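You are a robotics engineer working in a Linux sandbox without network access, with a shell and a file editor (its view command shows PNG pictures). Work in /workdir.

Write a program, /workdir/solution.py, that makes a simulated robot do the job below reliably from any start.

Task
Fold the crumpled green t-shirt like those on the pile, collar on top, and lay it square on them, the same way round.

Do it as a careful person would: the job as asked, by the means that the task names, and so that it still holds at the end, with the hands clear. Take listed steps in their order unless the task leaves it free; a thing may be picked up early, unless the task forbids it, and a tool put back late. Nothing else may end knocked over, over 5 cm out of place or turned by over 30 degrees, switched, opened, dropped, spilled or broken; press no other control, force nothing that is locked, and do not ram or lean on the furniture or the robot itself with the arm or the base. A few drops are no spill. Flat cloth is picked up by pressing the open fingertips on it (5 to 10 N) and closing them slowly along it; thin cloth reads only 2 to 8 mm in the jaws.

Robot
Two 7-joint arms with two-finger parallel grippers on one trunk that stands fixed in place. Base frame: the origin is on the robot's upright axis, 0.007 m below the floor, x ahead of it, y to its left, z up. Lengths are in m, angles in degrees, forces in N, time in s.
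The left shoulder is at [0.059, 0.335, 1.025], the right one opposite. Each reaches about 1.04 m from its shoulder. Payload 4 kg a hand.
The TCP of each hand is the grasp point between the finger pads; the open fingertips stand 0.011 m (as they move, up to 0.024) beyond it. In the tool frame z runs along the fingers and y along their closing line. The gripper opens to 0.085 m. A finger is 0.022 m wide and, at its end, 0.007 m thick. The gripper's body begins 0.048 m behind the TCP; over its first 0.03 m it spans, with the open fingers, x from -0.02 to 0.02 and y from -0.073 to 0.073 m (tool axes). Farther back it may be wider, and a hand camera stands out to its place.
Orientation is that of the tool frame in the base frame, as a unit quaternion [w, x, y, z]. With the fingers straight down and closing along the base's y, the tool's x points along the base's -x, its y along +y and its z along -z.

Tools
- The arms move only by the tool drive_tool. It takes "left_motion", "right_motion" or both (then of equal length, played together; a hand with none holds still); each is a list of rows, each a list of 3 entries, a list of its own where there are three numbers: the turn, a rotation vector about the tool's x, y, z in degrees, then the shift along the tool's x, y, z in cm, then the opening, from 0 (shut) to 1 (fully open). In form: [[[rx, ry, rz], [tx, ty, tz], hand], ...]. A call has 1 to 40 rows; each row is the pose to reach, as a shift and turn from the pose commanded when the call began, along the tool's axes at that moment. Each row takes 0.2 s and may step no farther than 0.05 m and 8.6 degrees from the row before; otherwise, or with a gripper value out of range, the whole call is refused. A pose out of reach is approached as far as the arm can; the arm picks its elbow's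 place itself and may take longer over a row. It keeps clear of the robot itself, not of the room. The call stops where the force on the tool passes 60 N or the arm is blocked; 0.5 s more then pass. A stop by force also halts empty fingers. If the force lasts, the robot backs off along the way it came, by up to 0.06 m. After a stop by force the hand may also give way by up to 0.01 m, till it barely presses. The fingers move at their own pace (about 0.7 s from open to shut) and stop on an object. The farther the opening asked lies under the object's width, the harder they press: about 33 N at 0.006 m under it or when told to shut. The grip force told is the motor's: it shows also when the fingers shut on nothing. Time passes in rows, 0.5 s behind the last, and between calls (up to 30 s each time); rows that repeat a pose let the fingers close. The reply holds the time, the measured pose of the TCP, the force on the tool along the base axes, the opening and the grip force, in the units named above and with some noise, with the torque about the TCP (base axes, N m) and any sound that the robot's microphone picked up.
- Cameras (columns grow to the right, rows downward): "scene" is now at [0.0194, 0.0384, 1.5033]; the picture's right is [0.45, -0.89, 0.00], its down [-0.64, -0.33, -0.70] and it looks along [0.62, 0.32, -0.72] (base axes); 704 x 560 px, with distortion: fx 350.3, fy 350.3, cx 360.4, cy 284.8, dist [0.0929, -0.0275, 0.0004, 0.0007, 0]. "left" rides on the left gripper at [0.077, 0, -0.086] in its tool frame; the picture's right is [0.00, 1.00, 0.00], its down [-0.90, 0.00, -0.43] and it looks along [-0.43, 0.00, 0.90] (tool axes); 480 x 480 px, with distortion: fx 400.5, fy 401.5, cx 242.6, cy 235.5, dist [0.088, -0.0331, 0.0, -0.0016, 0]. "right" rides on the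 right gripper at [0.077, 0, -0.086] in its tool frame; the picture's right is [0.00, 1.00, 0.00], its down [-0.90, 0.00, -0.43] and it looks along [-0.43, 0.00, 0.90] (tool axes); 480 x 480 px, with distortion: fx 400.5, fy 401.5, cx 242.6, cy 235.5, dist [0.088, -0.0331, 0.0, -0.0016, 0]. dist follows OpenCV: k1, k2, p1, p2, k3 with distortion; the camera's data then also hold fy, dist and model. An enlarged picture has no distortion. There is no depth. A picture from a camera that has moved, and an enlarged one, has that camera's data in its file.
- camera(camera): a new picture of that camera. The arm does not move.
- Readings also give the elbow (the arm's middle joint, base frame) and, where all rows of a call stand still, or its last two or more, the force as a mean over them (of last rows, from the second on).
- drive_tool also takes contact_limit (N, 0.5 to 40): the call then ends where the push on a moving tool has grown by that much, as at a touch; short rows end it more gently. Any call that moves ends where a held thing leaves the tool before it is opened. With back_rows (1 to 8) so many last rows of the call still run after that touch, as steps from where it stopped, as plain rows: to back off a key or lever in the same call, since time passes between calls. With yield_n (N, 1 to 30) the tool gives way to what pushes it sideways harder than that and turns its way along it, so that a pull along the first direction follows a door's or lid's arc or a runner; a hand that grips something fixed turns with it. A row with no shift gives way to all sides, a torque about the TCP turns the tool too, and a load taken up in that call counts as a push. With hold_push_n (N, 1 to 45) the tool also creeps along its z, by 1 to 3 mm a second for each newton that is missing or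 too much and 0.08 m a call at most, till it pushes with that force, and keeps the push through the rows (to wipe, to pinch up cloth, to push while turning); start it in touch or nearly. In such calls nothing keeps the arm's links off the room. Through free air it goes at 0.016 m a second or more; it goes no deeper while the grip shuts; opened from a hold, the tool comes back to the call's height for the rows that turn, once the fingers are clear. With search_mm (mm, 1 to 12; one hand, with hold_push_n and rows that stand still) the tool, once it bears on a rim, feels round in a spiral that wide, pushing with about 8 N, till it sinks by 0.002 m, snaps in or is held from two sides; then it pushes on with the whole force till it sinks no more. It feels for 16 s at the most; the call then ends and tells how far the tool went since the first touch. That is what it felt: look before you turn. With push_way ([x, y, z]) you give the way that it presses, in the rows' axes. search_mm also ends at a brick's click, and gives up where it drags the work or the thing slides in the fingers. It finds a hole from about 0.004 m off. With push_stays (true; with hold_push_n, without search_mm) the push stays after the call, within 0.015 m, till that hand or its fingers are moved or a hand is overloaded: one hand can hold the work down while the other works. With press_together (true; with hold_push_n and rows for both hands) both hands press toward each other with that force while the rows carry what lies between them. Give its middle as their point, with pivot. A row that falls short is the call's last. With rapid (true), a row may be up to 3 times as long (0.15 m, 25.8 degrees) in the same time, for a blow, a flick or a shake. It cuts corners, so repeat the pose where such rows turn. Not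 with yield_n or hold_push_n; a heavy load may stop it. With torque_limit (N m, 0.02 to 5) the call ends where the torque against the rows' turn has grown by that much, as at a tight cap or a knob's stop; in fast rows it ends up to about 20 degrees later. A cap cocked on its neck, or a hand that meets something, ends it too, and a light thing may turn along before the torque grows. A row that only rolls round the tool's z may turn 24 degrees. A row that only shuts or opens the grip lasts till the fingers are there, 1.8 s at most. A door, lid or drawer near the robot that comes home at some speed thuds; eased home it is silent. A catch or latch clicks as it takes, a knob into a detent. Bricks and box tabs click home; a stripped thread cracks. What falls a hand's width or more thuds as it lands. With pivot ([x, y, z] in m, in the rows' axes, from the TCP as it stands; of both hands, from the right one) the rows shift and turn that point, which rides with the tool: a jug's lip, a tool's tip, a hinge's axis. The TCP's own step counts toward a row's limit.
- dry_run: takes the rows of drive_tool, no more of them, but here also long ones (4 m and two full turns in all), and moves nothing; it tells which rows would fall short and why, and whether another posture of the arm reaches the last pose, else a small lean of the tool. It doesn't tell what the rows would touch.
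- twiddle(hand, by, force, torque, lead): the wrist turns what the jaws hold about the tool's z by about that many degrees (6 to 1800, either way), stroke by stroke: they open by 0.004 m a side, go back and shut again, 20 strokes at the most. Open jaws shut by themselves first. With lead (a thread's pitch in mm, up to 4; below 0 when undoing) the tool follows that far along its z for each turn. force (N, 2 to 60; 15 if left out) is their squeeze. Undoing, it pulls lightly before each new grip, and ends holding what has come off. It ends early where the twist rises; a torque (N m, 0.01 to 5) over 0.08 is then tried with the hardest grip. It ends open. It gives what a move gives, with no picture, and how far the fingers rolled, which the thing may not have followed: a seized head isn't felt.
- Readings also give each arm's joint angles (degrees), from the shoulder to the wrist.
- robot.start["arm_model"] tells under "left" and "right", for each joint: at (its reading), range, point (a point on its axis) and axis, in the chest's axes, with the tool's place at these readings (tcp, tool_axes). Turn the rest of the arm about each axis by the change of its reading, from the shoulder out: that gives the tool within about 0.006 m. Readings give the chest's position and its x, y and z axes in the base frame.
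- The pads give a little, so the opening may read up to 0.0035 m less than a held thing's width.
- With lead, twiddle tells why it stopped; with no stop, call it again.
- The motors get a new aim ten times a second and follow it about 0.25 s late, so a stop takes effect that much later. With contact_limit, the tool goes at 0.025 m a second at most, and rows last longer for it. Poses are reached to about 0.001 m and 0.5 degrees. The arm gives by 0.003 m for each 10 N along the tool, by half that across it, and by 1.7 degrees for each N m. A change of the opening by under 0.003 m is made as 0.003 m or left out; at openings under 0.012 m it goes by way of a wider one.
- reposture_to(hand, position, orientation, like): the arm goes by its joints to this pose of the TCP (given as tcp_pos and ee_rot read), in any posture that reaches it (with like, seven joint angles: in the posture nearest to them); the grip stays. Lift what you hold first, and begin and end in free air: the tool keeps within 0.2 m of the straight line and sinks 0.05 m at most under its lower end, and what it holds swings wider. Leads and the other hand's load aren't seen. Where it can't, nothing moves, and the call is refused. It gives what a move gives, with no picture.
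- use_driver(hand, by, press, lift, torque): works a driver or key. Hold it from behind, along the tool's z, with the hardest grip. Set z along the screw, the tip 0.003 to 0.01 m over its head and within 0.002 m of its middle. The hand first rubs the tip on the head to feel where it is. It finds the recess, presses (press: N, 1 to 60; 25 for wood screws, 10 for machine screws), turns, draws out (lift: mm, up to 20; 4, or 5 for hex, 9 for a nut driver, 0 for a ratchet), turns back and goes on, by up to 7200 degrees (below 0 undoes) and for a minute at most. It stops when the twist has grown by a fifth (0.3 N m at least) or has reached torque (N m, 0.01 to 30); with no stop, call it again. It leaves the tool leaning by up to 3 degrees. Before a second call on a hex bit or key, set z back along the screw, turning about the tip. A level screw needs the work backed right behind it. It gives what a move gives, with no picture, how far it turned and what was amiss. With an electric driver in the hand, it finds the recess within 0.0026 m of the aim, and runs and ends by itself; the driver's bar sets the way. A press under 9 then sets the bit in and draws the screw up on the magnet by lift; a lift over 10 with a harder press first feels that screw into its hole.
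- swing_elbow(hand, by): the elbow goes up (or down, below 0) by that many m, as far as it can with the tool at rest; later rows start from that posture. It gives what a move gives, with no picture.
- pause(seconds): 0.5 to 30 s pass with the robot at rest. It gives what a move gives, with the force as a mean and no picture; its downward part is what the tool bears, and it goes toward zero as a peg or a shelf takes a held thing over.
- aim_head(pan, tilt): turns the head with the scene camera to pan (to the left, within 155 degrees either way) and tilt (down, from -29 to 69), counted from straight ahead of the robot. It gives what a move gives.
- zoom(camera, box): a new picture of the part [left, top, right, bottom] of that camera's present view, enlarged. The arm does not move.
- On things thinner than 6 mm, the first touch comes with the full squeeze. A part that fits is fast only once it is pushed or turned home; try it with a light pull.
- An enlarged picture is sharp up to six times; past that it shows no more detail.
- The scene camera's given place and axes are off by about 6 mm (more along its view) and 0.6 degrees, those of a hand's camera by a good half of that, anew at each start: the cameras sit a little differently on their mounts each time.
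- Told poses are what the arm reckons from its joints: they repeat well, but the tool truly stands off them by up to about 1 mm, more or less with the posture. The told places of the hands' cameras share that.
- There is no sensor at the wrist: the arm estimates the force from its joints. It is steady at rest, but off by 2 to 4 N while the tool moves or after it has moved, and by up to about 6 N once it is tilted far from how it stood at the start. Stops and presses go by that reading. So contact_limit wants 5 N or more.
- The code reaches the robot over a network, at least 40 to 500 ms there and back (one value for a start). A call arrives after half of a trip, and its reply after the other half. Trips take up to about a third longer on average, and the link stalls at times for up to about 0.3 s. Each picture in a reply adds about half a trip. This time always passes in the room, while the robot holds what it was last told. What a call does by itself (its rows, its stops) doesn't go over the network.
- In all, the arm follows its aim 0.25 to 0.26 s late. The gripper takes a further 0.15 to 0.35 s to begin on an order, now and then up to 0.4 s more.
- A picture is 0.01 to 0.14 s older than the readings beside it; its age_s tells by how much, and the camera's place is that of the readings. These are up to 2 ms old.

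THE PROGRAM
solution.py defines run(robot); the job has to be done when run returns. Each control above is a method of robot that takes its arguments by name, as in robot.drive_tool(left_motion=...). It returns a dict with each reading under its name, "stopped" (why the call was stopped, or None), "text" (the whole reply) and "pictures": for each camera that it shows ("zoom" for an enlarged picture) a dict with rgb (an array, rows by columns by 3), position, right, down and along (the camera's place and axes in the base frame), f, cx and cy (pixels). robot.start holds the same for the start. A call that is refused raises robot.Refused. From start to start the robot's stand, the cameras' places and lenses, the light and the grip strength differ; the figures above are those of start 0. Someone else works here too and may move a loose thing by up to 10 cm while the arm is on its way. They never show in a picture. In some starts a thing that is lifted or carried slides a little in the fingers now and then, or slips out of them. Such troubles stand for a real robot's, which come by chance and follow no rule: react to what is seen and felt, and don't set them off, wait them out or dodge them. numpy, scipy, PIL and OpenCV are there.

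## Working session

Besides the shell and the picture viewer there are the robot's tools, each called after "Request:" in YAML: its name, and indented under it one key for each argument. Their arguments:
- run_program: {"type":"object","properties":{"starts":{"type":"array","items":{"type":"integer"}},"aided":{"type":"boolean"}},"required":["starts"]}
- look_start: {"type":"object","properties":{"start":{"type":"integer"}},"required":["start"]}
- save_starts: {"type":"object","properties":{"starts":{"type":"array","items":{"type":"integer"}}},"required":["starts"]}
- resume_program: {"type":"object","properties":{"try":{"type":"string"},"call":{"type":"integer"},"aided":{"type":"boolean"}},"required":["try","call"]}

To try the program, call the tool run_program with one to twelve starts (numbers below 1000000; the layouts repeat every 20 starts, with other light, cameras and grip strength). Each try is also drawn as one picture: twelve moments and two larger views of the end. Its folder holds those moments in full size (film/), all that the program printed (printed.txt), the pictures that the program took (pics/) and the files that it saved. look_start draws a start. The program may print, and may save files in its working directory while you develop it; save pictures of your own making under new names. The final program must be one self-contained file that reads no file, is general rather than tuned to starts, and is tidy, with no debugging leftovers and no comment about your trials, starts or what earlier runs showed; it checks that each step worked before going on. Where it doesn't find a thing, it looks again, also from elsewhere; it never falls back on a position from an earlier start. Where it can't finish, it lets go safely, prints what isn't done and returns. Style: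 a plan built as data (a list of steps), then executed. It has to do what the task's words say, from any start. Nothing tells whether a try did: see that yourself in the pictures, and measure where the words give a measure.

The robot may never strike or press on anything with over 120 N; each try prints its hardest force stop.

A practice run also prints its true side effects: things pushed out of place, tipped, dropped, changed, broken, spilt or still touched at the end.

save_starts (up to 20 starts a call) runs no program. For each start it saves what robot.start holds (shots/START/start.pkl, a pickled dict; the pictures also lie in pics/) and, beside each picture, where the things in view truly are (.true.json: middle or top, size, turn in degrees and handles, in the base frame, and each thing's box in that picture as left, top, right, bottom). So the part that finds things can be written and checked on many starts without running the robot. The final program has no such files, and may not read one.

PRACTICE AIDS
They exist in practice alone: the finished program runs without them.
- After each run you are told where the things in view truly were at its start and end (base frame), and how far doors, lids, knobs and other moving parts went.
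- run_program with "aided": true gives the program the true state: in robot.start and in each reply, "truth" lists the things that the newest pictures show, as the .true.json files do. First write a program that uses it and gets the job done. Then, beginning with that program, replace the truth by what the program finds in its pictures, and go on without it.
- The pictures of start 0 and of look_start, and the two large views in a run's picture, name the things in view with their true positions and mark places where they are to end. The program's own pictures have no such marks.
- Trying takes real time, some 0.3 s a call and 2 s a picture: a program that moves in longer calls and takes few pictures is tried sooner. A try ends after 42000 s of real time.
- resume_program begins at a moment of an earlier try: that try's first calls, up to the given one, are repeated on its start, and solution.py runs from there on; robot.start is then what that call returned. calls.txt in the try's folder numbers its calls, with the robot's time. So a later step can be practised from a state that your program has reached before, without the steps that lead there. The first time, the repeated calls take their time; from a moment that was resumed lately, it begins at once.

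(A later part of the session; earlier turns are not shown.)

```bash
cd /workdir/dev; wc -l p[0-9]*.py; ls; cat v1.py; cat dbg.py; cat b.sh
```

```text
   117 p1_base.py
   308 p2_vision.py
    90 p2b_shirt.py
   260 p3_arms.py
   212 p4_cell.py
   387 p5_bench.py
   521 p6_job.py
  1895 total
D.py
L.py
b.sh
dbg.py
e1.py
e2.py
e3.py
e4.py
e5.py
e6.py
e7.py
e8.py
e9.py
ed.py
fake.py
ft.sh
hw.py
key.sh
lay.py
lib0.py
mont.py
old
old_p4_008.txt
p1_base.py
p2_vision.py
p2b_shirt.py
p3_arms.py
p4_cell.py
p5_bench.py
p6_job.py
pe.py
pl.py
pw.py
seq.py
t1.py
t10.py
t11.py
t12.py
t13.py
t14.py
t15.py
t16.py
t17.py
t18.py
t19.py
t2.py
t20.py
t21.py
t22.py
t23.py
t24.py
t25.py
t26.py
t27.py
t28.py
t29.py
t3.py
t30.py
t31.py
t32.py
t33.py
t34.py
t4.py
t5.py
t6.py
t7.py
t8.py
t9.py
u.py
v1.py
zz.py

LAST_RESTART = 1000.0
_first = [START in (3010, 3011, 3012, 3013, 3014)]
def _inspect2(job):
    Job.inspect(job)
    if _first[0] and job.bench.arms.state["clock"] < 520:
        _first[0] = False; raise Setback("forced redo")
PLAN = [s._replace(action=_inspect2) if s.action is Job.inspect else s for s in PLAN]

# ---- development logging
import time as _time, json as _json, pickle as _pickle, traceback as _tb
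np.set_printoptions(precision=3, suppress=True, linewidth=220, **({'legacy': '1.25'} if np.__version__ >= '2' else {}))
_logf = open("log.txt", "w")
def LOG(*a):
    print(*a, file=_logf, flush=True)
_call = Arms.call
_N = [0]; TRUTH = {}
def _logged(self, control, **k):
    t = _time.time(); c = self.state["clock"]
    r = _call(self, control, **k); _N[0] += 1
    hs = [h for h in HANDS if h + "_motion" in k or k.get("hand") == h]
    n = len(k[hs[0] + "_motion"]) if control == "drive_tool" else 0
    opt = {a: b for a, b in k.items() if not a.endswith("_motion")} if control == "drive_tool" else ""
    LOG("#%d t=%.0f %s rows %d real %.0f sim %.1f %s %s" % (_N[0], self.state["clock"], control, n, _time.time() - t, self.state["clock"] - c, opt or "", (r.get("stopped") or "")[:70]))
    for h in hs:
        m = self.measured(h, 0)
        LOG("     ", h[0], m.tip, "hd %.0f ln %.0f" % (m.heading, norm(m.lean)), "w %.4f" % r[h + "_width"], "F", r[h + "_wrist_force"], "g", r[h + "_gripper_force"], "j", [round(j) for j in r[h + "_joint angles"]])
    for line in r.get("text", "").split("\n"):
        if line and not line.startswith(("clock", "left", "right", "chest", "head", "stopped", "pictures", "taken")) and "of its own" not in line: LOG("      >", line[:200])
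    piles = [(x["centre"], x["yaw"] + 90) for x in r.get("truth") or [] if x["name"].startswith("folded")]
    if piles: TRUTH["pile"] = piles
    for x in r.get("truth") or []:
        if x["name"] == "green t-shirt" and control in ("zoom", "camera"):
            TRUTH["shirt"] = x; LOG("      truth", x["own_corners"], x["neck"], x["lies_open"], x["top_z"], {a: b for a, b in x.items() if a not in ("own_corners", "neck", "lies_open", "top_z", "name", "box", "centre", "corners")} or "")
    return r
Arms.call = _logged
def SAVE(name, im):
    cv2.imwrite("d%03d_%s.jpg" % (_N[0], name), np.ascontiguousarray(im[..., ::-1]), [cv2.IMWRITE_JPEG_QUALITY, 92])
def DUMP(name, obj):
    _pickle.dump(obj, open("k%03d_%s.pkl" % (_N[0], name), "wb"))

_move = Arms.move
def _moved(self, *legs, **k):
    r = _move(self, *legs, **k)
    e = {h[0]: np.round(1000 * (self.measured(h, 0).tip - self.pose[h].tip)) for h in HANDS}
    if max(norm(v) for v in e.values()) > 3: LOG("      err mm", e)
    return r
Arms.move = _moved
import os as _os, re as _re
START = int((_re.findall(r"start(\d+)", _os.getcwd()) or [0])[-1])


def SHOW(name, s, frame=None, spots=(), text=""):
    g = Grid(Rect((s.outline.min(0) + s.outline.max(0)) / 2, s.grid.rect.angle, np.array([.28, .3])), 0.001); im = s.view.from_above(g, s.z + 0.004)
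    if frame is not None:
        for p in resample(frame.world(PATTERN), 0.012): cv2.circle(im, tuple(int(v) for v in g.pixels(p)), 1, (255, 255, 255), -1)
    for p in spots: cv2.circle(im, tuple(int(v) for v in g.pixels(p)), 4, (255, 0, 0), -1)
    cv2.putText(im, text, (5, im.shape[0] - 10), 0, 1, (255, 255, 0), 2)
    SAVE(name, im)
def AIR(b):
    SAVE("air", View(b.zoom(np.array([b.arms.pose[h].tip + d * UP for h in HANDS for d in (0.06, b.z - 0.03 - b.arms.pose[h].tip[2])]), 40)).rgb)
def OWN(frame):
    return "own " + str(frame.local(np.array(TRUTH["shirt"]["own_corners"] + [TRUTH["shirt"]["neck"]])).round(3).tolist()) if "shirt" in TRUTH else ""
def TOP():
    t = sorted(TRUTH["pile"], key=lambda x: -x[0][2])[0]; return Rect(np.array(t[0][:2]), t[1], np.array([.1145, .0945]))
def CORNERS(side=1):
    if "shirt" not in TRUTH or "pile" not in TRUTH: return ""
    T = TOP(); c = T.local(np.array(TRUTH["shirt"]["corners"])) * [1, side]
    c = [c[np.argmax(c @ d)] for d in ([1, 1], [-1, 1], [1, -1], [-1, -1])]
    return "nearC %s nearW %s farC %s farW %s neck %s h %d" % (*[np.int32(1000 * p) for p in c], np.int32(1000 * T.local(np.array(TRUTH["shirt"]["neck"])) * [1, side]), 1000 * (TRUTH["shirt"]["top_z"] - max(x[0][2] for x in TRUTH["pile"]) - 0.0105))
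def FINAL(job, name):
    b = job.bench; im = job.loaded.views[1].from_above(job.loaded.outer, b.pile_top + 0.015)
    SAVE(name, im)
    SAVE("side", View(b.zoom(at(b.pile._replace(half=b.pile.half + .04).corners(), b.pile_top))).rgb)
    LOG(name, CORNERS(getattr(b, "side", 1)), "seen %.3f" % job.thickness().max())
def LASTFOLD(c, cost):
    grip, legs, pile, lay = c; sw = swing_to(grip, pile.world(lay.way[0, :, :2]))
    LOG("last fold cost %.0f grip %.0f swing %.0f tilt %d side %d" % (cost, grip.cost, sw, lay.tilt, np.sign(lay.way[-1, 0, 1])), grip.order, "askew", [round(wrap(legs[-1][h].heading - pile.angle)) for h in grip.order], "leans", *[np.round([turned(leg[h].lean, -a) for h in grip.order]).ravel() for leg, a in ((grip.poses, pile.angle - sw), (legs[-3], pile.angle), (legs[-1], pile.angle))])
def CAP(job):
    if job.bench.arms.state["clock"] > LAST_RESTART + 40: raise GiveUp("dev time cap")
_run = run
def run(robot):
    try:
        _run(robot)
    except Exception as e:
        LOG(_tb.format_exc()); print("CRASH", repr(e)[:100])
cd /workdir/dev; cat p[0-9]*.py dbg.py "$@" > ../solution.py
```

```bash
cd /workdir/dev; cat p1_base.py p2_vision.py
```

```text
"""Spread a crumpled t-shirt, fold it to the size of the pile beside it and lay it on that pile."""

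from collections import namedtuple
from contextlib import suppress
from functools import cached_property, lru_cache
from itertools import product

import cv2
import numpy as np
from scipy import ndimage, optimize
from scipy.spatial import cKDTree
from scipy.spatial.transform import Rotation

HANDS = ("left", "right")
OTHER = {"left": "right", "right": "left"}
SIDE = {"left": 1.0, "right": -1.0}
UP = np.array([0.0, 0.0, 1.0])


class Setback(Exception):
    """A step did not work; the job can be taken up again from what is then seen."""


class GiveUp(Exception):
    """The job cannot be finished."""


# ---------------------------------------------------------------- plane geometry

def norm(v):
    return np.linalg.norm(v, axis=-1)


def unit(v):
    v = np.asarray(v, float)
    return v / np.maximum(norm(v), 1e-9)[..., None]


def toward(degrees):
    a = np.radians(degrees)
    return np.stack([np.cos(a), np.sin(a)], -1)


def bearing(v):
    v = np.asarray(v, float)
    return np.degrees(np.arctan2(v[..., 1], v[..., 0]))


def wrap(degrees, period=360.0):
    return (degrees + period / 2) % period - period / 2


def way_round(line, like):
    """Of the two directions of a line, the one nearer to another direction."""
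    return like + wrap(line - like, 180.0)


def turned(v, degrees):
    v, d = np.asarray(v, float), toward(degrees)
    return np.stack([v[..., 0] * d[..., 0] - v[..., 1] * d[..., 1],
                     v[..., 0] * d[..., 1] + v[..., 1] * d[..., 0]], -1)


def at(xy, z):
    xy = np.asarray(xy, float)[..., :2]
    return np.concatenate([xy, np.broadcast_to(z, xy.shape[:-1])[..., None]], -1)


def resample(loop, step):
    """Evenly spaced points along a closed polygon."""
    closed = np.vstack([loop, loop[:1]])
    run = np.r_[0, np.cumsum(norm(np.diff(closed, axis=0)))]
    marks = np.linspace(0, run[-1], max(8, int(run[-1] / step)), endpoint=False)
    return np.column_stack([np.interp(marks, run, closed[:, k]) for k in (0, 1)])


def signed_area(loop):
    ahead = np.roll(loop, -1, 0)
    return 0.5 * float(np.sum(loop[:, 0] * ahead[:, 1] - loop[:, 1] * ahead[:, 0]))


def normals(loop, reach=1):
    """Outward normals of an anticlockwise loop."""
    return turned(unit(np.roll(loop, -reach, 0) - np.roll(loop, reach, 0)), -90.0)


class Rect(namedtuple("Rect", "centre angle half")):
    """A rectangle in the plane; its own x runs along `angle`."""

    def local(self, xy):
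        return turned(np.asarray(xy)[..., :2] - self.centre, -self.angle)

    def world(self, xy):
        return self.centre + turned(xy, self.angle)

    def each(self, points):
        """`world` for a whole array of frames, with the points along the last axis but one."""
        return self.centre[..., None, :] + turned(np.asarray(points)[..., :2], np.asarray(self.angle)[..., None])

    def depth(self, xy):
        """How far points lie inside (negative outside)."""
        over = np.abs(self.local(xy)) - self.half
        return -(norm(np.maximum(over, 0)) + np.minimum(over.max(-1), 0))

    def corners(self):
        return self.world(np.array([[1, 1], [-1, 1], [-1, -1], [1, -1]]) * self.half)


def hull(points):
    return np.float64(cv2.approxPolyDP(cv2.convexHull(np.float32(points)), 0.005, True)[:, 0])


def bounding_rect(points):
    centre, size, angle = cv2.minAreaRect(np.float32(points))
    return Rect(np.array(centre), float(angle), np.array(size) / 2)


# ---------------------------------------------------------------- pictures

CLOTH = 0.004  # how thick the flat shirt lies


class View:
    """A picture with its camera; `fix` is a small turn and shift that corrects the told mount."""

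    def __init__(self, picture, fix=np.zeros(6)):
        self.picture = picture
        self.rgb = np.asarray(picture["rgb"])
        axes = np.array([picture["right"], picture["down"], picture["along"]], float)
        self.axes = Rotation.from_rotvec(fix[:3]).apply(axes)
        self.eye = np.asarray(picture["position"], float) + fix[3:]
        self.focal = np.array([picture["f"], picture.get("fy", picture["f"])], float)
        self.middle = np.array([picture["cx"], picture["cy"]], float)
        self.dist = picture.get("dist")

    def pixels(self, points):
        seen = (np.asarray(points, float) - self.eye) @ self.axes.T
        depth = np.maximum(seen[..., 2], 1e-3)
        x, y = seen[..., 0] / depth, seen[..., 1] / depth
        if self.dist is not None:
            k1, k2, p1, p2, k3 = self.dist
            r = np.minimum(x * x + y * y, 3.0)
            gain = 1 + r * (k1 + r * (k2 + r * k3))
            a, b = np.clip(x, -2, 2), np.clip(y, -2, 2)
            x = x * gain + 2 * p1 * a * b + p2 * (r + 2 * a * a)
            y = y * gain + 2 * p2 * a * b + p1 * (r + 2 * b * b)
        return np.stack([x, y], -1) * self.focal + self.middle

    def from_above(self, grid, z):
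        """The picture as a map of the level plane at height z."""
        uv = np.clip(self.pixels(at(grid.points(), z)), -9, 9999).astype(np.float32)
        return cv2.remap(self.rgb, uv[..., 0], uv[..., 1], cv2.INTER_LINEAR)

    def relevel(self, xy, z_from, z_to):
        """Where points mapped at one height lie if they really are at another."""
        share = (self.eye[2] - np.asarray(z_to)) / (self.eye[2] - np.asarray(z_from))
        return self.eye[:2] + (xy - self.eye[:2]) * np.asarray(share)[..., None]


class Grid:
    """Square cells over a rectangle, with its x upward and its y to the left."""

    def __init__(self, rect, cell):
        self.rect, self.cell = rect, cell
        self.shape = tuple(int(n) for n in 2 * rect.half / cell)

    def world(self, pixels):
        return self.rect.world(self.rect.half - np.asarray(pixels, float)[..., ::-1] * self.cell)

    def pixels(self, xy):
        return ((self.rect.half - self.rect.local(xy)) / self.cell)[..., ::-1]

    def points(self):
        return self.world(np.stack(np.indices(self.shape)[::-1], -1))

    def filled(self, *loops):
        mask = np.zeros(self.shape, np.uint8)
        for loop in loops:
            cv2.fillPoly(mask, [np.int32(np.round(self.pixels(loop) * 8))], 1, shift=3)
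        return mask > 0

    def read(self, image, xy):
        uv = self.pixels(xy)
        return ndimage.map_coordinates(image, [uv[..., 1], uv[..., 0]], order=1, mode="nearest")

    def outline(self, mask, step=0.004):
        """The anticlockwise outline of the largest patch."""
        loops, _ = cv2.findContours(np.uint8(mask), cv2.RETR_EXTERNAL, cv2.CHAIN_APPROX_NONE)
        loop = self.world(max(loops, key=cv2.contourArea)[:, 0])
        loop = ndimage.gaussian_filter1d(loop, 1.2, axis=0, mode="wrap")
        loop = resample(loop if signed_area(loop) > 0 else loop[::-1], step)
        return loop + normals(loop) * self.cell / 2


def disc(radius):
    return cv2.getStructuringElement(cv2.MORPH_ELLIPSE, (2 * int(radius) + 1,) * 2)


def morph(mask, operation, radius):
    return cv2.morphologyEx(np.uint8(mask), operation, disc(radius)) > 0


def patches(mask, least):
    """The connected parts of a mask with at least that many cells, largest first."""
    count, labels, stats, _ = cv2.connectedComponentsWithStats(np.uint8(mask), connectivity=4)
    order = sorted(range(1, count), key=lambda k: -stats[k, cv2.CC_STAT_AREA])
    return [labels == k for k in order if stats[k, cv2.CC_STAT_AREA] >= least]


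def green_mask(rgb):
    """The green cloth. Its shade is taken from its clearest part, since the cameras' colour casts differ."""
    r, g, b = np.moveaxis(cv2.GaussianBlur(np.float32(rgb), (0, 0), 0.8), -1, 0) + 1
    clear = morph((g > 1.15 * r + 2) & (g > b) & (g * g > 1.35 * r * b), cv2.MORPH_OPEN, 2)
    if not clear.any():
        return clear
    mask = (g > 0.77 * np.median((g / r)[clear]) * r + 1) & (g > 0.82 * np.median((g / b)[clear]) * b)
    return morph(morph(mask, cv2.MORPH_OPEN, 1), cv2.MORPH_CLOSE, 2)


Lettering = namedtuple("Lettering", "frame area")


def find_lettering(grid, image, cloth):
    """The pale print on green cloth: its area, and a frame with its lines along y and its spread as size."""
    r, g, b = np.moveaxis(np.float32(image) / np.median(image[cloth], 0), -1, 0)
    inner = ndimage.binary_fill_holes(morph(cloth, cv2.MORPH_CLOSE, 0.01 / grid.cell))
    redder = np.where(image[..., 0] > 215, 1.17, 1.3)  # less shows of it where the picture is overexposed
    pale = (r > 1.5) & (r > redder * g) & (b > 0.98 * g) & morph(inner, cv2.MORPH_ERODE, 0.004 / grid.cell)
    groups = patches(morph(pale, cv2.MORPH_DILATE, 0.012 / grid.cell), 1)
    spots = grid.points()[max((pale & group for group in groups), key=np.sum, default=pale)]
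    if len(spots) < 20:
        return Lettering(None, 0.0)
    spread, axes = np.linalg.eigh(np.cov(spots.T))
    frame = Rect(spots.mean(0), float(bearing(axes[:, 0])), np.sqrt(np.abs(spread)))
    return Lettering(frame, len(spots) * grid.cell ** 2)


def shows_whole(lettering):
    return lettering.area > 17e-4 and bool(np.all(lettering.frame.half > [0.011, 0.026]))


def find_table(view, z, inside):
    """The rectangle of wood around a point: the one that gathers most of the wood's yellowness."""
    grid = Grid(Rect(inside, 0.0, np.array([1.0, 1.0])), 0.008)
    image = view.from_above(grid, z)
    _, g, b = np.moveaxis(cv2.GaussianBlur(np.float32(image), (0, 0), 0.8), -1, 0) + 8
    yellow, seen = np.log(g / b), image.any(-1)
    cloth = ndimage.binary_fill_holes(green_mask(image))
    near = (norm(grid.points() - inside) < 0.22) & ~cloth
    wood, room = np.median(yellow[near]), np.percentile(yellow[seen], 35)
    score = np.clip((yellow - room) / (wood - room) - 0.5, -0.3, 0.3)
    score = np.float32(np.where(cloth, 0.2, np.where(seen, score, -0.1)))
    size = score.shape[0]

    def best_box(angle):
        turn = cv2.getRotationMatrix2D((size / 2, size / 2), -angle, 1.0)
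        total = cv2.integral(cv2.warpAffine(score, turn, (size, size), borderValue=-0.1))
        mid = size // 2
        top, bottom, left, right = mid - 20, mid + 20, mid - 20, mid + 20
        for _ in range(3):
            across = total[bottom] - total[top]
            left, right = np.argmin(across[:mid]), mid + np.argmax(across[mid:])
            along = total[:, right] - total[:, left]
            top, bottom = np.argmin(along[:mid]), mid + np.argmax(along[mid:])
        high, low = (size / 2 + 0.5 - np.array([[top, left], [bottom, right]])) * grid.cell
        box = Rect(inside + turned((high + low) / 2, angle), angle, (high - low) / 2)
        return along[bottom] - along[top], box

    table = max((best_box(a) for a in np.arange(-25.0, 65.0)), key=lambda found: found[0])[1]
    rim = np.sign(table.local(view.eye)) * (np.abs(table.local(view.eye)) > table.half) * 0.008
    return Rect(table.world(-rim), table.angle, table.half - np.abs(rim))


# The shut fingers as two blocks: half their width and thickness, and how far behind the tip they begin.
FINGER_BLOCKS = ((0.011, 0.0075, 0.001), (0.0065, 0.0135, 0.007))


def find_fingertip(view, tip, turn):
    """The pixel of the shut fingers' end, which is grey against wood or cloth; None if hidden."""
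    colour = cv2.GaussianBlur(np.float32(view.rgb), (0, 0), 1.0)
    chroma, light = np.ptp(colour, axis=-1), colour.mean(-1)
    grey = (chroma < 0.42 * np.percentile(chroma, 70)) & ~green_mask(view.rgb) & (light < 1.3 * np.percentile(light, 70))
    scale = view.focal[0] / ((tip - view.eye) @ view.axes[2])
    half, play = int(0.04 * scale), int(0.04 * scale)
    expected = view.pixels(tip)

    def fingers(length):
        shape = np.zeros((2 * half + 1,) * 2, np.uint8)
        for wide, thick, begin in FINGER_BLOCKS:
            box = [[x, y, -back] for x in (-wide, wide) for y in (-thick, thick) for back in (begin, length)]
            hull = cv2.convexHull(np.int32(8 * (view.pixels(tip + turn.apply(box)) - expected + half)))
            cv2.fillConvexPoly(shape, hull, 1, shift=3)
        return shape > 0

    inside = fingers(0.022)
    around = morph(fingers(0.012), cv2.MORPH_DILATE, 0.005 * scale) & ~fingers(0.06)
    pattern = np.float32(inside / inside.sum() - around / around.sum())
    window = cv2.getRectSubPix(np.float32(grey), (2 * (half + play) + 1,) * 2, tuple(expected))
    _, match, _, place = cv2.minMaxLoc(cv2.matchTemplate(window, pattern, cv2.TM_CCORR))
    return expected + np.array(place) - play if match > 0.6 else None


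def camera_fix(sightings):
    """The mount correction that puts fingertips at the pixels where they were seen; None if none is likely."""
    spread = np.array([0.01, 0.01, 0.01, 0.006, 0.006, 0.006])

    def misfit(x):
        errors = [(View(picture, x * spread).pixels(tip) - pixel) / picture["f"] / 0.0012
                  for picture, tip, pixel in sightings]
        return np.concatenate(errors + [x])

    fit = optimize.least_squares(misfit, np.zeros(6))
    return fit.x * spread if sightings and norm(fit.fun) < 5 else None


def fit_stack(view, loop, z_foot, z_top):
    """The rectangle of a stack of shirts, with x toward the collars, from its silhouette as mapped at z_top."""
    facing = np.sum(normals(loop, 4) * unit(view.eye[:2] - loop), -1) > 0
    edge = np.where(facing[:, None], view.relevel(loop, z_top, z_foot + 0.011), view.relevel(loop, z_top, z_top - 0.016))
    first = bounding_rect(edge)
    x = optimize.least_squares(lambda x: Rect(x[:2], 100 * x[2], x[3:]).depth(edge),
                               np.r_[first.centre, first.angle / 100, first.half], loss="cauchy", f_scale=0.002).x
    core = Rect(x[:2], 100 * x[2], x[3:])
    low, high = np.percentile(core.local(edge), [0.5, 99.5], axis=0)
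    turns = [Rect(core.world((low + high) / 2), wrap(core.angle + 90 * k), (high - low)[::(-1) ** k] / 2)
             for k in range(4)]

    def notch(rect):
        along, across = rect.local(edge).T
        return rect.half[0] - np.mean(along[(along > 0) & (np.abs(across) < 0.025)])

    return max((rect for rect in turns if rect.half[0] >= rect.half[1]), key=notch)


def track_stack(view, loop, z_foot, z_top, stack):
    """Where a stack of known size has got to, and by how much its silhouette misses that."""
    def misfit(x):
        edges = view.relevel(loop[:, None], z_top, np.linspace(z_foot + 0.008, x[3], 12))
        return Rect(x[:2], 100 * x[2], stack.half - 0.004).depth(edges).max(1)

    middle = view.relevel(loop.mean(0), z_top, (z_foot + z_top) / 2)
    guesses = [np.r_[middle, (stack.angle + turn) / 100, z_top - 0.015] for turn in range(-75, 76, 30)]
    play = np.array([0.08, 0.08, 0.4, 0.035])
    fit = min((optimize.least_squares(misfit, guess, bounds=(guess - play, guess + play), loss="cauchy", f_scale=0.005)
               for guess in guesses), key=lambda fit: fit.cost * (1 + abs(fit.x[2] - stack.angle / 100)))
    return Rect(fit.x[:2], way_round(100 * fit.x[2], stack.angle), stack.half), np.median(np.abs(fit.fun))


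def relief(views, grid, levels):
    """For each cell, the level at which the grain of the cloth agrees best between views from along a line."""
    line = unit(grid.pixels(views[-1].eye) - grid.pixels(views[0].eye))

    def grain(view, z):
        light = cv2.GaussianBlur(np.log(np.float32(view.from_above(grid, z)).sum(-1) + 8), (0, 0), 1.4)
        slope = np.stack(np.gradient(light)[::-1], -1) @ line
        return slope / np.sqrt(cv2.GaussianBlur(slope ** 2, (0, 0), 3) + 1e-5)

    discord = [cv2.GaussianBlur(np.var([grain(view, z) for view in views], 0), (0, 0), 8) for z in levels]
    return levels[cv2.medianBlur(np.uint8(np.argmin(discord, 0)), 15)]


class Sight(namedtuple("Sight", "view grid image mask outline z")):
    """The shirt as seen on the table, whose top is at height z."""

    def lettering(self):
        return find_lettering(self.grid, self.image, self.mask)

    def gaps(self, xy):
        """How far points lie from the outline."""
        return cKDTree(self.outline).query(xy)[0]

    def covers(self, xy):
        return self.grid.read(np.float32(self.grid.filled(self.outline)), xy) > 0.5

    def inward(self, point, depth):
        """A spot that far inside the cloth from a point of its outline."""
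        cloth = self.grid.points()[self.mask]
        return point + depth * unit(cloth[norm(cloth - point) < 0.05].mean(0) - point)

    def bulges(self):
        """How far each point of the outline stands out from those around it."""
        chord = (np.roll(self.outline, 8, 0) + np.roll(self.outline, -8, 0)) / 2
        return np.sum((self.outline - chord) * normals(self.outline, 8), -1)

    def plumb_outline(self, radius):
        """The outline as it would be from straight above, for edges that are rounded with that radius."""
        facing, ray = normals(self.outline, 4), at(self.outline, self.z) - self.view.eye
        slant = np.sum(ray[:, :2] * facing, -1) / -ray[:, 2]
        return self.outline - facing * (radius * (slant + np.hypot(1, slant) - 1) - CLOTH * slant)[:, None]


def find_cloth(view, grid, z, *hidden):
    """The largest piece of green cloth on a surface at height z, outside the `hidden` loops; None if there is none."""
    image = view.from_above(grid, z + CLOTH)
    found = patches(green_mask(image) & ~grid.filled(*hidden), 0.012 / grid.cell ** 2)
    return Sight(view, grid, image, found[0], grid.outline(found[0]), z) if found else None


class Scan:
    """A stack of shirts in three views from above; z is the height at which it was felt before it had a load."""

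    def __init__(self, views, stack, z):
        self.views, self.z = views, z
        self.inner, self.outer = (Grid(stack._replace(half=stack.half + more), 0.001) for more in (-0.02, 0.07))
        self.heights = relief(views, self.inner, z + np.arange(-0.026, 0.07, 0.002))

    def cloth(self, view, height):
        sight = find_cloth(view, self.outer, self.z + height - CLOTH)
        if sight is None:
            raise Setback("the pile is not where it was")
        return sight

    def chest(self, height):
        """The frame of the print on top, which lies that much higher than z."""
        lettering = self.cloth(self.views[1], height).lettering()
        if not shows_whole(lettering):
            raise Setback("the print does not show whole on top of the pile")
        return lettering.frame

    def reach(self, start, way, height):
        """How far the cloth reaches from a point in one direction, as seen from the best place for that side."""
        view = max(self.views, key=lambda view: view.eye[:2] @ way)
        return np.max((self.cloth(view, height).outline - start) @ way)
```

```bash
cd /workdir/dev; cat p2b_shirt.py p3_arms.py
```

```text
# ---------------------------------------------------------------- the shirt's shape

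# The flat shirt in its own frame: x toward the collar, 0 at the two points of the neck.
NECK, SLEEVE, CUFF, ARMPIT, HEM = np.array([[0.0, 0.054], [-0.123, 0.248], [-0.204, 0.189],
                                            [-0.197, 0.153], [-0.43, 0.157]])
MIRROR = np.array([1.0, -1.0])
HALF_PATTERN = np.array([[-0.021, 0.01], [-0.014, 0.034], NECK, [-0.022, 0.086], SLEEVE, CUFF, ARMPIT, HEM])
PATTERN = np.vstack([HALF_PATTERN, HALF_PATTERN[::-1] * MIRROR])
CHEST, MIDDLE = np.array([[-0.118, 0.0], [-0.22, 0.0]])

Match = namedtuple("Match", "frame score")


class Pattern:
    """An outline that can be looked for in what is seen, also where only a part of it lies open."""

    def __init__(self, polygon, corners):
        self.loop = resample(polygon, 0.004)
        self.normals = normals(self.loop, 3)
        self.grid = Grid(Rect(np.array([-0.2, 0.0]), 0.0, np.array([0.4, 0.4])), 0.004)
        self.nearest = cKDTree(self.loop).query(self.grid.points())[1]
        self.flanks = (cKDTree(self.loop).query(corners)[1][:, None, None]
                       + np.array([[-1], [1]]) * np.array([3, 5, 7])) % len(self.loop)

    def compare(self, points, facing, slack):
        """For points in the pattern's frame: how far outside they lie, its normal, and their agreement."""
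        cell = np.clip(np.int32(self.grid.pixels(points) + 0.5), 0, self.grid.shape[0] - 1)
        index = self.nearest[cell[..., 1], cell[..., 0]]
        away, normal = points - self.loop[index], self.normals[index]
        agree = np.exp(-0.5 * (norm(away) / slack) ** 2 + 8 * (np.sum(facing * normal, -1) - 1))
        return np.sum(away * normal, -1), normal, agree

    def settle(self, points, facing, centres, angles, weights=1.0):
        """Moves trial frames till the edges that agree with the pattern lie on it."""
        for slack in (0.016, 0.012, 0.009, 0.007):
            own = turned(points - centres[:, None], -angles[:, None])
            outside, normal, agree = self.compare(own, turned(facing, -angles[:, None]), slack)
            agree = agree * weights + 1e-9
            pivot = np.sum(own * agree[..., None], 1) / agree.sum(1)[:, None]
            lever = np.sum(turned(own - pivot[:, None], 90.0) * normal, -1) / 0.1
            slopes = np.concatenate([normal, lever[..., None]], -1)
            weighted = np.swapaxes(slopes * agree[..., None], 1, 2)
            step = np.linalg.solve(weighted @ slopes + 0.3 * np.eye(3), weighted @ outside[..., None])[..., 0]
            turn = np.degrees(step[:, 2] / 0.1)
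            centres = centres + turned(pivot + step[:, :2] - turned(pivot, turn), angles)
            angles = angles + turn
        return centres, angles

    def find(self, outline, expected=None):
        """The frame in which most of the outline, and of its corners, is the pattern's; the score is in m."""
        points, facing = outline[::2], normals(outline, 3)[::2]
        own, own_facing = self.loop[::2], self.normals[::2]
        differences = bearing(facing)[:, None] - bearing(own_facing)
        low, cell, size = points.mean(0) - 0.48, 0.012, 80
        centres, angles = [], np.arange(0.0, 360.0, 4.0)
        for angle in angles:
            i, j = np.nonzero(np.abs(wrap(differences - angle)) < 14)
            cells = np.clip(np.int32((points[i] - turned(own[j], angle) - low) / cell + 0.5), 0, size - 1)
            votes = np.bincount(cells @ [size, 1], minlength=size * size).reshape(size, size)
            votes = cv2.GaussianBlur(np.float32(votes), (3, 3), 0.7)
            peaks = votes * (votes >= cv2.dilate(votes, np.ones((5, 5))))
            centres += [low + cell * np.array(divmod(k, size)) for k in np.argpartition(-peaks.ravel(), 3)[:3]]
        centres, angles = self.settle(points, facing, np.array(centres), np.repeat(angles, 3))
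        outside, _, agree = self.compare(turned(points - centres[:, None], -angles[:, None]),
                                         turned(facing, -angles[:, None]), 0.007)
        flanks = centres[:, None, None, None] + turned(self.loop[self.flanks], angles[:, None, None, None])
        gaps, index = cKDTree(outline).query(flanks)
        alike = np.sum(normals(outline, 3)[index] * turned(self.normals[self.flanks], angles[:, None, None, None]), -1)
        corners = np.exp(-0.5 * (gaps / 0.009) ** 2 + 6 * (alike - 1)).mean(-1).min(-1).sum(-1)
        scores = 0.008 * (agree.sum(1) - np.clip((outside - 0.012) / 0.05, 0, 1).sum(1)) + 0.1 * corners
        if expected is not None:
            astray = norm(centres + turned(MIDDLE, angles) - expected.world(MIDDLE))
            scores = scores + 0.2 * (astray < 0.08) * (np.abs(wrap(angles - expected.angle)) < 20)
        best = np.argmax(scores)
        return Match(Rect(centres[best], wrap(angles[best]), None), scores[best])

    def near(self, outline, frame, spot, reach=0.08):
        """The frame that fits the outline best around one spot of the pattern."""
        weights = np.exp(-0.5 * (norm(frame.local(outline) - spot) / reach) ** 2)
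        centres, angles = self.settle(outline, normals(outline, 3), frame.centre[None], np.array([frame.angle]), weights)
        return Rect(centres[0], angles[0], None)


def both_sides(*points):
    return np.array([point * flip for point in points for flip in (1.0, MIRROR)])


SHIRT = Pattern(PATTERN, both_sides(NECK, SLEEVE, CUFF, ARMPIT, HEM))


# ---------------------------------------------------------------- arms

ARM_AXIS = {"left": np.array([0.06, 0.33]), "right": np.array([0.06, -0.33])}
SHOULDER_Z = 1.025
UPPER_ARM, FOREARM, WRIST_TO_TIP = 0.4208, 0.3143, 0.3335
TIP_BEYOND_TCP = 0.024
CAMERA_FROM_TIP = np.array([0.077, 0.0, -0.11])
FULL_GAP = 0.085
WRIST_NEAR, WRIST_FAR, WRIST_BEND, WRIST_ROLL = 0.29, 0.718, 108.0, 140.0
OUT_OF_REACH = 500.0

# tip: the end of the shut fingers. heading: where the camera's side points. lean: the way and
# the angle by which the fingers point off the vertical. gap: the opening in m.
Pose = namedtuple("Pose", "tip heading lean gap")


def finger_axis(lean):
    angle = np.radians(norm(lean))
    return at(unit(lean) * np.sin(angle)[..., None], -np.cos(angle))


def tool_turn(pose):
    return (Rotation.from_rotvec([pose.lean[1], -pose.lean[0], 0.0], degrees=True)
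            * Rotation.from_euler("xz", [180.0, pose.heading], degrees=True))


def pose_of(tip, turn, gap):
    axis = turn.apply(UP)
    lean = unit(axis[:2]) * np.degrees(np.arccos(np.clip(-axis[2], -1, 1)))
    upright = Rotation.from_rotvec([lean[1], -lean[0], 0.0], degrees=True).inv() * turn
    return Pose(tip, float(bearing(upright.apply([1.0, 0, 0]))), lean, gap)


def azimuth(hand, xy):
    """The direction of the arm's plane when its hand is over xy."""
    return bearing(np.asarray(xy)[..., :2] - ARM_AXIS[hand])


def arm_shape(hand, tip, lean):
    """Elbow and wrist with the elbow up, the wrist's distance from the shoulder and its bend."""
    axis = finger_axis(lean)
    wrist = tip - WRIST_TO_TIP * axis
    shoulder = at(ARM_AXIS[hand], SHOULDER_Z)
    out = wrist - shoulder
    span = norm(out)
    rise = np.arccos(np.clip((UPPER_ARM ** 2 + span ** 2 - FOREARM ** 2) / (2 * UPPER_ARM * span), -1, 1))
    slope = np.arctan2(out[..., 2], norm(out[..., :2])) + rise
    elbow = shoulder + UPPER_ARM * at(unit(out[..., :2]) * np.cos(slope)[..., None], np.sin(slope))
    bend = np.degrees(np.arccos(np.clip(np.sum(unit(wrist - elbow) * axis, -1), -1, 1)))
    return elbow, wrist, span, bend


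def strain(hand, tip, lean):
    """By how many m a pose lies outside what the arm does with ease."""
    _, _, span, bend = arm_shape(hand, tip, lean)
    return (np.maximum(span - WRIST_FAR, 0) + np.maximum(WRIST_NEAR - span, 0)
            + 0.004 * np.maximum(bend - WRIST_BEND, 0))


def within_reach(hand, pose):
    """The pose with the least added lean that lets the arm reach it."""
    if strain(hand, pose.tip, pose.lean) == 0:
        return pose
    extra = np.arange(-60.0, 105.0, 0.5)
    leans = pose.lean + extra[:, None] * toward(azimuth(hand, pose.tip))
    return pose._replace(lean=leans[np.argmin(strain(hand, pose.tip, leans) + 3e-4 * np.abs(extra))])


@lru_cache(maxsize=None)
def least_leans(z, most):
    """By distance in cm and by the lean's angle to the arm's plane in 5 degree steps: the least lean that reaches."""
    radii, leans = np.arange(0.0, 1.2, 0.01)[:, None], np.arange(0.0, most + 1, 3.0)
    tips = at(ARM_AXIS["left"] + radii[..., None, None] * toward(0.0), z)
    fine = strain("left", tips, leans[:, None] * toward(np.arange(0.0, 91, 5))[:, None]) == 0
    return np.where(fine.any(-1) & (radii > 0.3), leans[fine.argmax(-1)], OUT_OF_REACH)


def lean_needed(hand, xy, z, off=0.0, most=96):
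    """The lean that reaching over xy at height z takes, if it is `off` degrees out of the arm's plane."""
    radius = np.minimum(np.int32(norm(np.asarray(xy)[..., :2] - ARM_AXIS[hand]) * 100 + 1), 119)
    return least_leans(round(float(z), 2), most)[radius, np.int32(off / 5 + 0.5)]


# Balls (x, y, z from the tip in the tool's axes, and radius) that cover gripper, cameras and wrist.
HAND_BALLS = np.array([[0, 0, -0.015, 0.02], [0, 0, -0.05, 0.03], [0, 0.025, -0.09, 0.035],
                       [0, -0.025, -0.09, 0.035], [0, 0, -0.14, 0.045], [0.077, 0, -0.115, 0.025],
                       [-0.05, 0, -0.13, 0.03], [0.055, 0.02, -0.185, 0.035], [0.055, -0.02, -0.185, 0.035],
                       [0, 0, -0.2, 0.042], [0, 0, -0.26, 0.045], [0, 0, -0.33, 0.06]])
BODY_RADII = np.r_[HAND_BALLS[:, 3], np.full(12, 0.065)]


def body_balls(hand, pose):
    """The middles of the balls that cover hand and arm."""
    elbow, wrist, _, _ = arm_shape(hand, pose.tip, pose.lean)
    links = np.vstack([np.linspace(at(ARM_AXIS[hand], SHOULDER_Z), elbow, 6), np.linspace(elbow, wrist, 6)])
    return np.vstack([pose.tip + tool_turn(pose).apply(HAND_BALLS[:, :3]), links])


def clearance(poses):
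    """The free space between the two arms."""
    a, b = (body_balls(hand, poses[hand]) for hand in HANDS)
    return float(np.min(norm(a[:, None] - b) - BODY_RADII[:, None] - BODY_RADII))


def outward(xy):
    """The direction halfway between those of the two arms."""
    return (azimuth("left", xy) + azimuth("right", xy)) / 2


def kept_apart(poses):
    """Both poses in reach, with the wrists leaned away from each other as far as the arms need."""
    poses = {hand: within_reach(hand, pose) for hand, pose in poses.items()}
    for _ in range(7):
        if not -0.08 < clearance(poses) < 0.028:
            break
        poses = max(({**poses, hand: within_reach(hand, pose._replace(lean=pose.lean + step))}
                     for hand, pose in poses.items()
                     for step in 8 * toward(bearing(poses[OTHER[hand]].tip - pose.tip) + np.array([-60, 0, 60]))),
                    key=clearance)
    return poses


def between(hand, start, end, share, swing):
    """A pose on the way from one to another: straight, or swung round the arm's upright axis."""
    tip = start.tip + share * (end.tip - start.tip)
    if swing:
        a, b = start.tip[:2] - ARM_AXIS[hand], end.tip[:2] - ARM_AXIS[hand]
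        angle, radius = bearing(a) + share * (bearing(b) - bearing(a)), norm(a) + share * (norm(b) - norm(a))
        tip = at(ARM_AXIS[hand] + radius * toward(angle), tip[2])
    first, last = (azimuth(hand, p.tip) + wrap(p.heading - azimuth(hand, p.tip)) for p in (start, end))
    lean = sum(weight * turned(p.lean, azimuth(hand, tip) - azimuth(hand, p.tip))
               for weight, p in ((1 - share, start), (share, end)))
    return Pose(tip, first + share * (last - first), lean, end.gap)


def part_way(start, end, share):
    return {hand: within_reach(hand, between(hand, start[hand], end[hand], share, False)) for hand in HANDS}


def eased(legs):
    """The legs, with one more put in wherever the arms would come close on the way from one to the next."""
    more = legs[:1]
    for start, end in zip(legs, legs[1:]):
        middle = part_way(start, end, 0.5)
        more += [{**end, **kept_apart(middle)}, end] if clearance(middle) < 0.016 else [end]
    return more


def stay_apart(legs):
    """Whether the arms also keep clear of each other on the way from each of the legs to the next."""
    return all(clearance(part_way(start, end, share)) > 0.007
               for start, end in zip(legs, legs[1:]) for share in (0.2, 0.4, 0.6, 0.8))


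def shifted(pose, by, **changes):
    return pose._replace(tip=pose.tip + by, **changes)


def park_pose(hand):
    tip = at(ARM_AXIS[hand] + 0.4 * toward(62.0 * SIDE[hand]), 1.03)
    return Pose(tip, float(azimuth(hand, tip)), np.zeros(2), 0.05)


class Arms:
    """Moves the hands through poses given in the base frame."""

    def __init__(self, robot):
        self.robot = robot
        self.state = robot.start
        self.pose = {hand: self.measured(hand, FULL_GAP) for hand in HANDS}

    def call(self, control, **arguments):
        reply = getattr(self.robot, control)(**arguments)
        if "left_tcp_pos" in reply:
            self.state = reply
        return reply

    def measured(self, hand, gap):
        w, x, y, z = self.state[hand + "_ee_rot"]
        turn = Rotation.from_quat([x, y, z, w])
        return pose_of(self.state[hand + "_tcp_pos"] + TIP_BEYOND_TCP * turn.apply(UP), turn, gap)

    def locate(self, *hands):
        """Takes the measured place of the fingertips as the one that later moves start from."""
        for hand in hands:
            self.pose[hand] = self.pose[hand]._replace(tip=self.measured(hand, 0.0).tip)

    def width(self, hand):
        return self.state[hand + "_width"]

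    def force(self, hand):
        return np.array(self.state[hand + "_wrist_force"], float)

    def rows(self, legs, speed, swing):
        """Poses 0.2 s apart along legs, each leg a dict of the poses that it ends in."""
        hands = [hand for hand in HANDS if any(hand in leg for leg in legs)]
        now, rows = {hand: self.pose[hand] for hand in hands}, []
        for leg in legs:
            goal = {hand: leg.get(hand, now[hand]) for hand in hands}
            pace = leg.get("speed", speed)

            def on_way(share):
                return {hand: within_reach(hand, between(hand, now[hand], goal[hand], share, swing))
                        for hand in hands}

            shares = np.linspace(0, 1, 13)
            marks = [on_way(share) for share in shares]
            effort = np.zeros(len(shares) - 1) + 1e-6
            for hand in hands:
                turns = Rotation.concatenate([tool_turn(mark[hand]) for mark in marks])
                angles = np.degrees((turns[:-1].inv() * turns[1:]).magnitude())
                steps = norm(np.diff([mark[hand].tip for mark in marks], axis=0))
                effort = np.maximum.reduce([effort, steps / (0.2 * pace), angles / max(6.5, 28 * pace)])
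            run = np.r_[0, np.cumsum(effort)]
            count = max(int(np.ceil(run[-1])), leg.get("rows", 1))
            rows += [on_way(share) for share in np.interp(np.linspace(0, run[-1], count + 1)[1:], run, shares)]
            now = goal
        return rows

    def least_clearance(self, rows):
        return min(clearance({**self.pose, **row}) for row in rows[::-2])

    def move(self, *legs, speed=0.22, swing=False, **options):
        """Runs the legs; tells whether a touch that was asked for ended them."""
        rows = self.rows(legs, speed, swing)
        if self.least_clearance(rows) < min(0.002, clearance(self.pose) - 0.005):
            raise Setback("the arms would be in each other's way")
        for first in range(0, len(rows), 40):
            part, motions, rapid = rows[first:first + 40], {}, False
            for hand in part[0]:
                poses = [self.pose[hand]] + [row[hand] for row in part]
                turns = Rotation.concatenate([tool_turn(pose) for pose in poses])
                places = [pose.tip for pose in poses] - TIP_BEYOND_TCP * turns.apply(UP)
                tcp, turn = places[0], turns[0]
                rapid |= bool(norm(np.diff(places, axis=0)).max() > 0.0495
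                              or np.degrees((turns[:-1].inv() * turns[1:]).magnitude()).max() > 8.4)
                motions[hand + "_motion"] = [
                    [spin.tolist(), shift.tolist(), min(float(row[hand].gap / FULL_GAP), 1.0)] for spin, shift, row in
                    zip((turn.inv() * turns[1:]).as_rotvec(degrees=True), 100 * turn.inv().apply(places[1:] - tcp), part)]
            stopped = self.call("drive_tool", **motions, **options, **({"rapid": True} if rapid else {}))["stopped"]
            for hand, pose in part[-1].items():
                reached = self.measured(hand, pose.gap)
                astray = np.degrees((tool_turn(pose).inv() * tool_turn(reached)).magnitude())
                short = (norm(reached.tip - pose.tip) > 0.012 or astray > 4) and norm(self.force(hand)) < 8
                self.pose[hand] = reached if stopped or short else pose
            if stopped and "contact_limit" not in options:
                raise Setback("a move was stopped: " + stopped)
            if stopped:
                return True
        return False

    def straighten(self, hand):
        """Parks an arm with the elbow up and the wrist in the middle of its range."""
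        pose = park_pose(hand)
        x, y, z, w = (float(v) for v in tool_turn(pose).as_quat())
        self.call("reposture_to", hand=hand, position=(pose.tip + TIP_BEYOND_TCP * UP).tolist(),
                  orientation=[w, x, y, z], like=[-SIDE[hand] * pose.heading, 13, 0, 90, 0, 77, 0])
        self.pose[hand] = self.measured(hand, self.pose[hand].gap)
```

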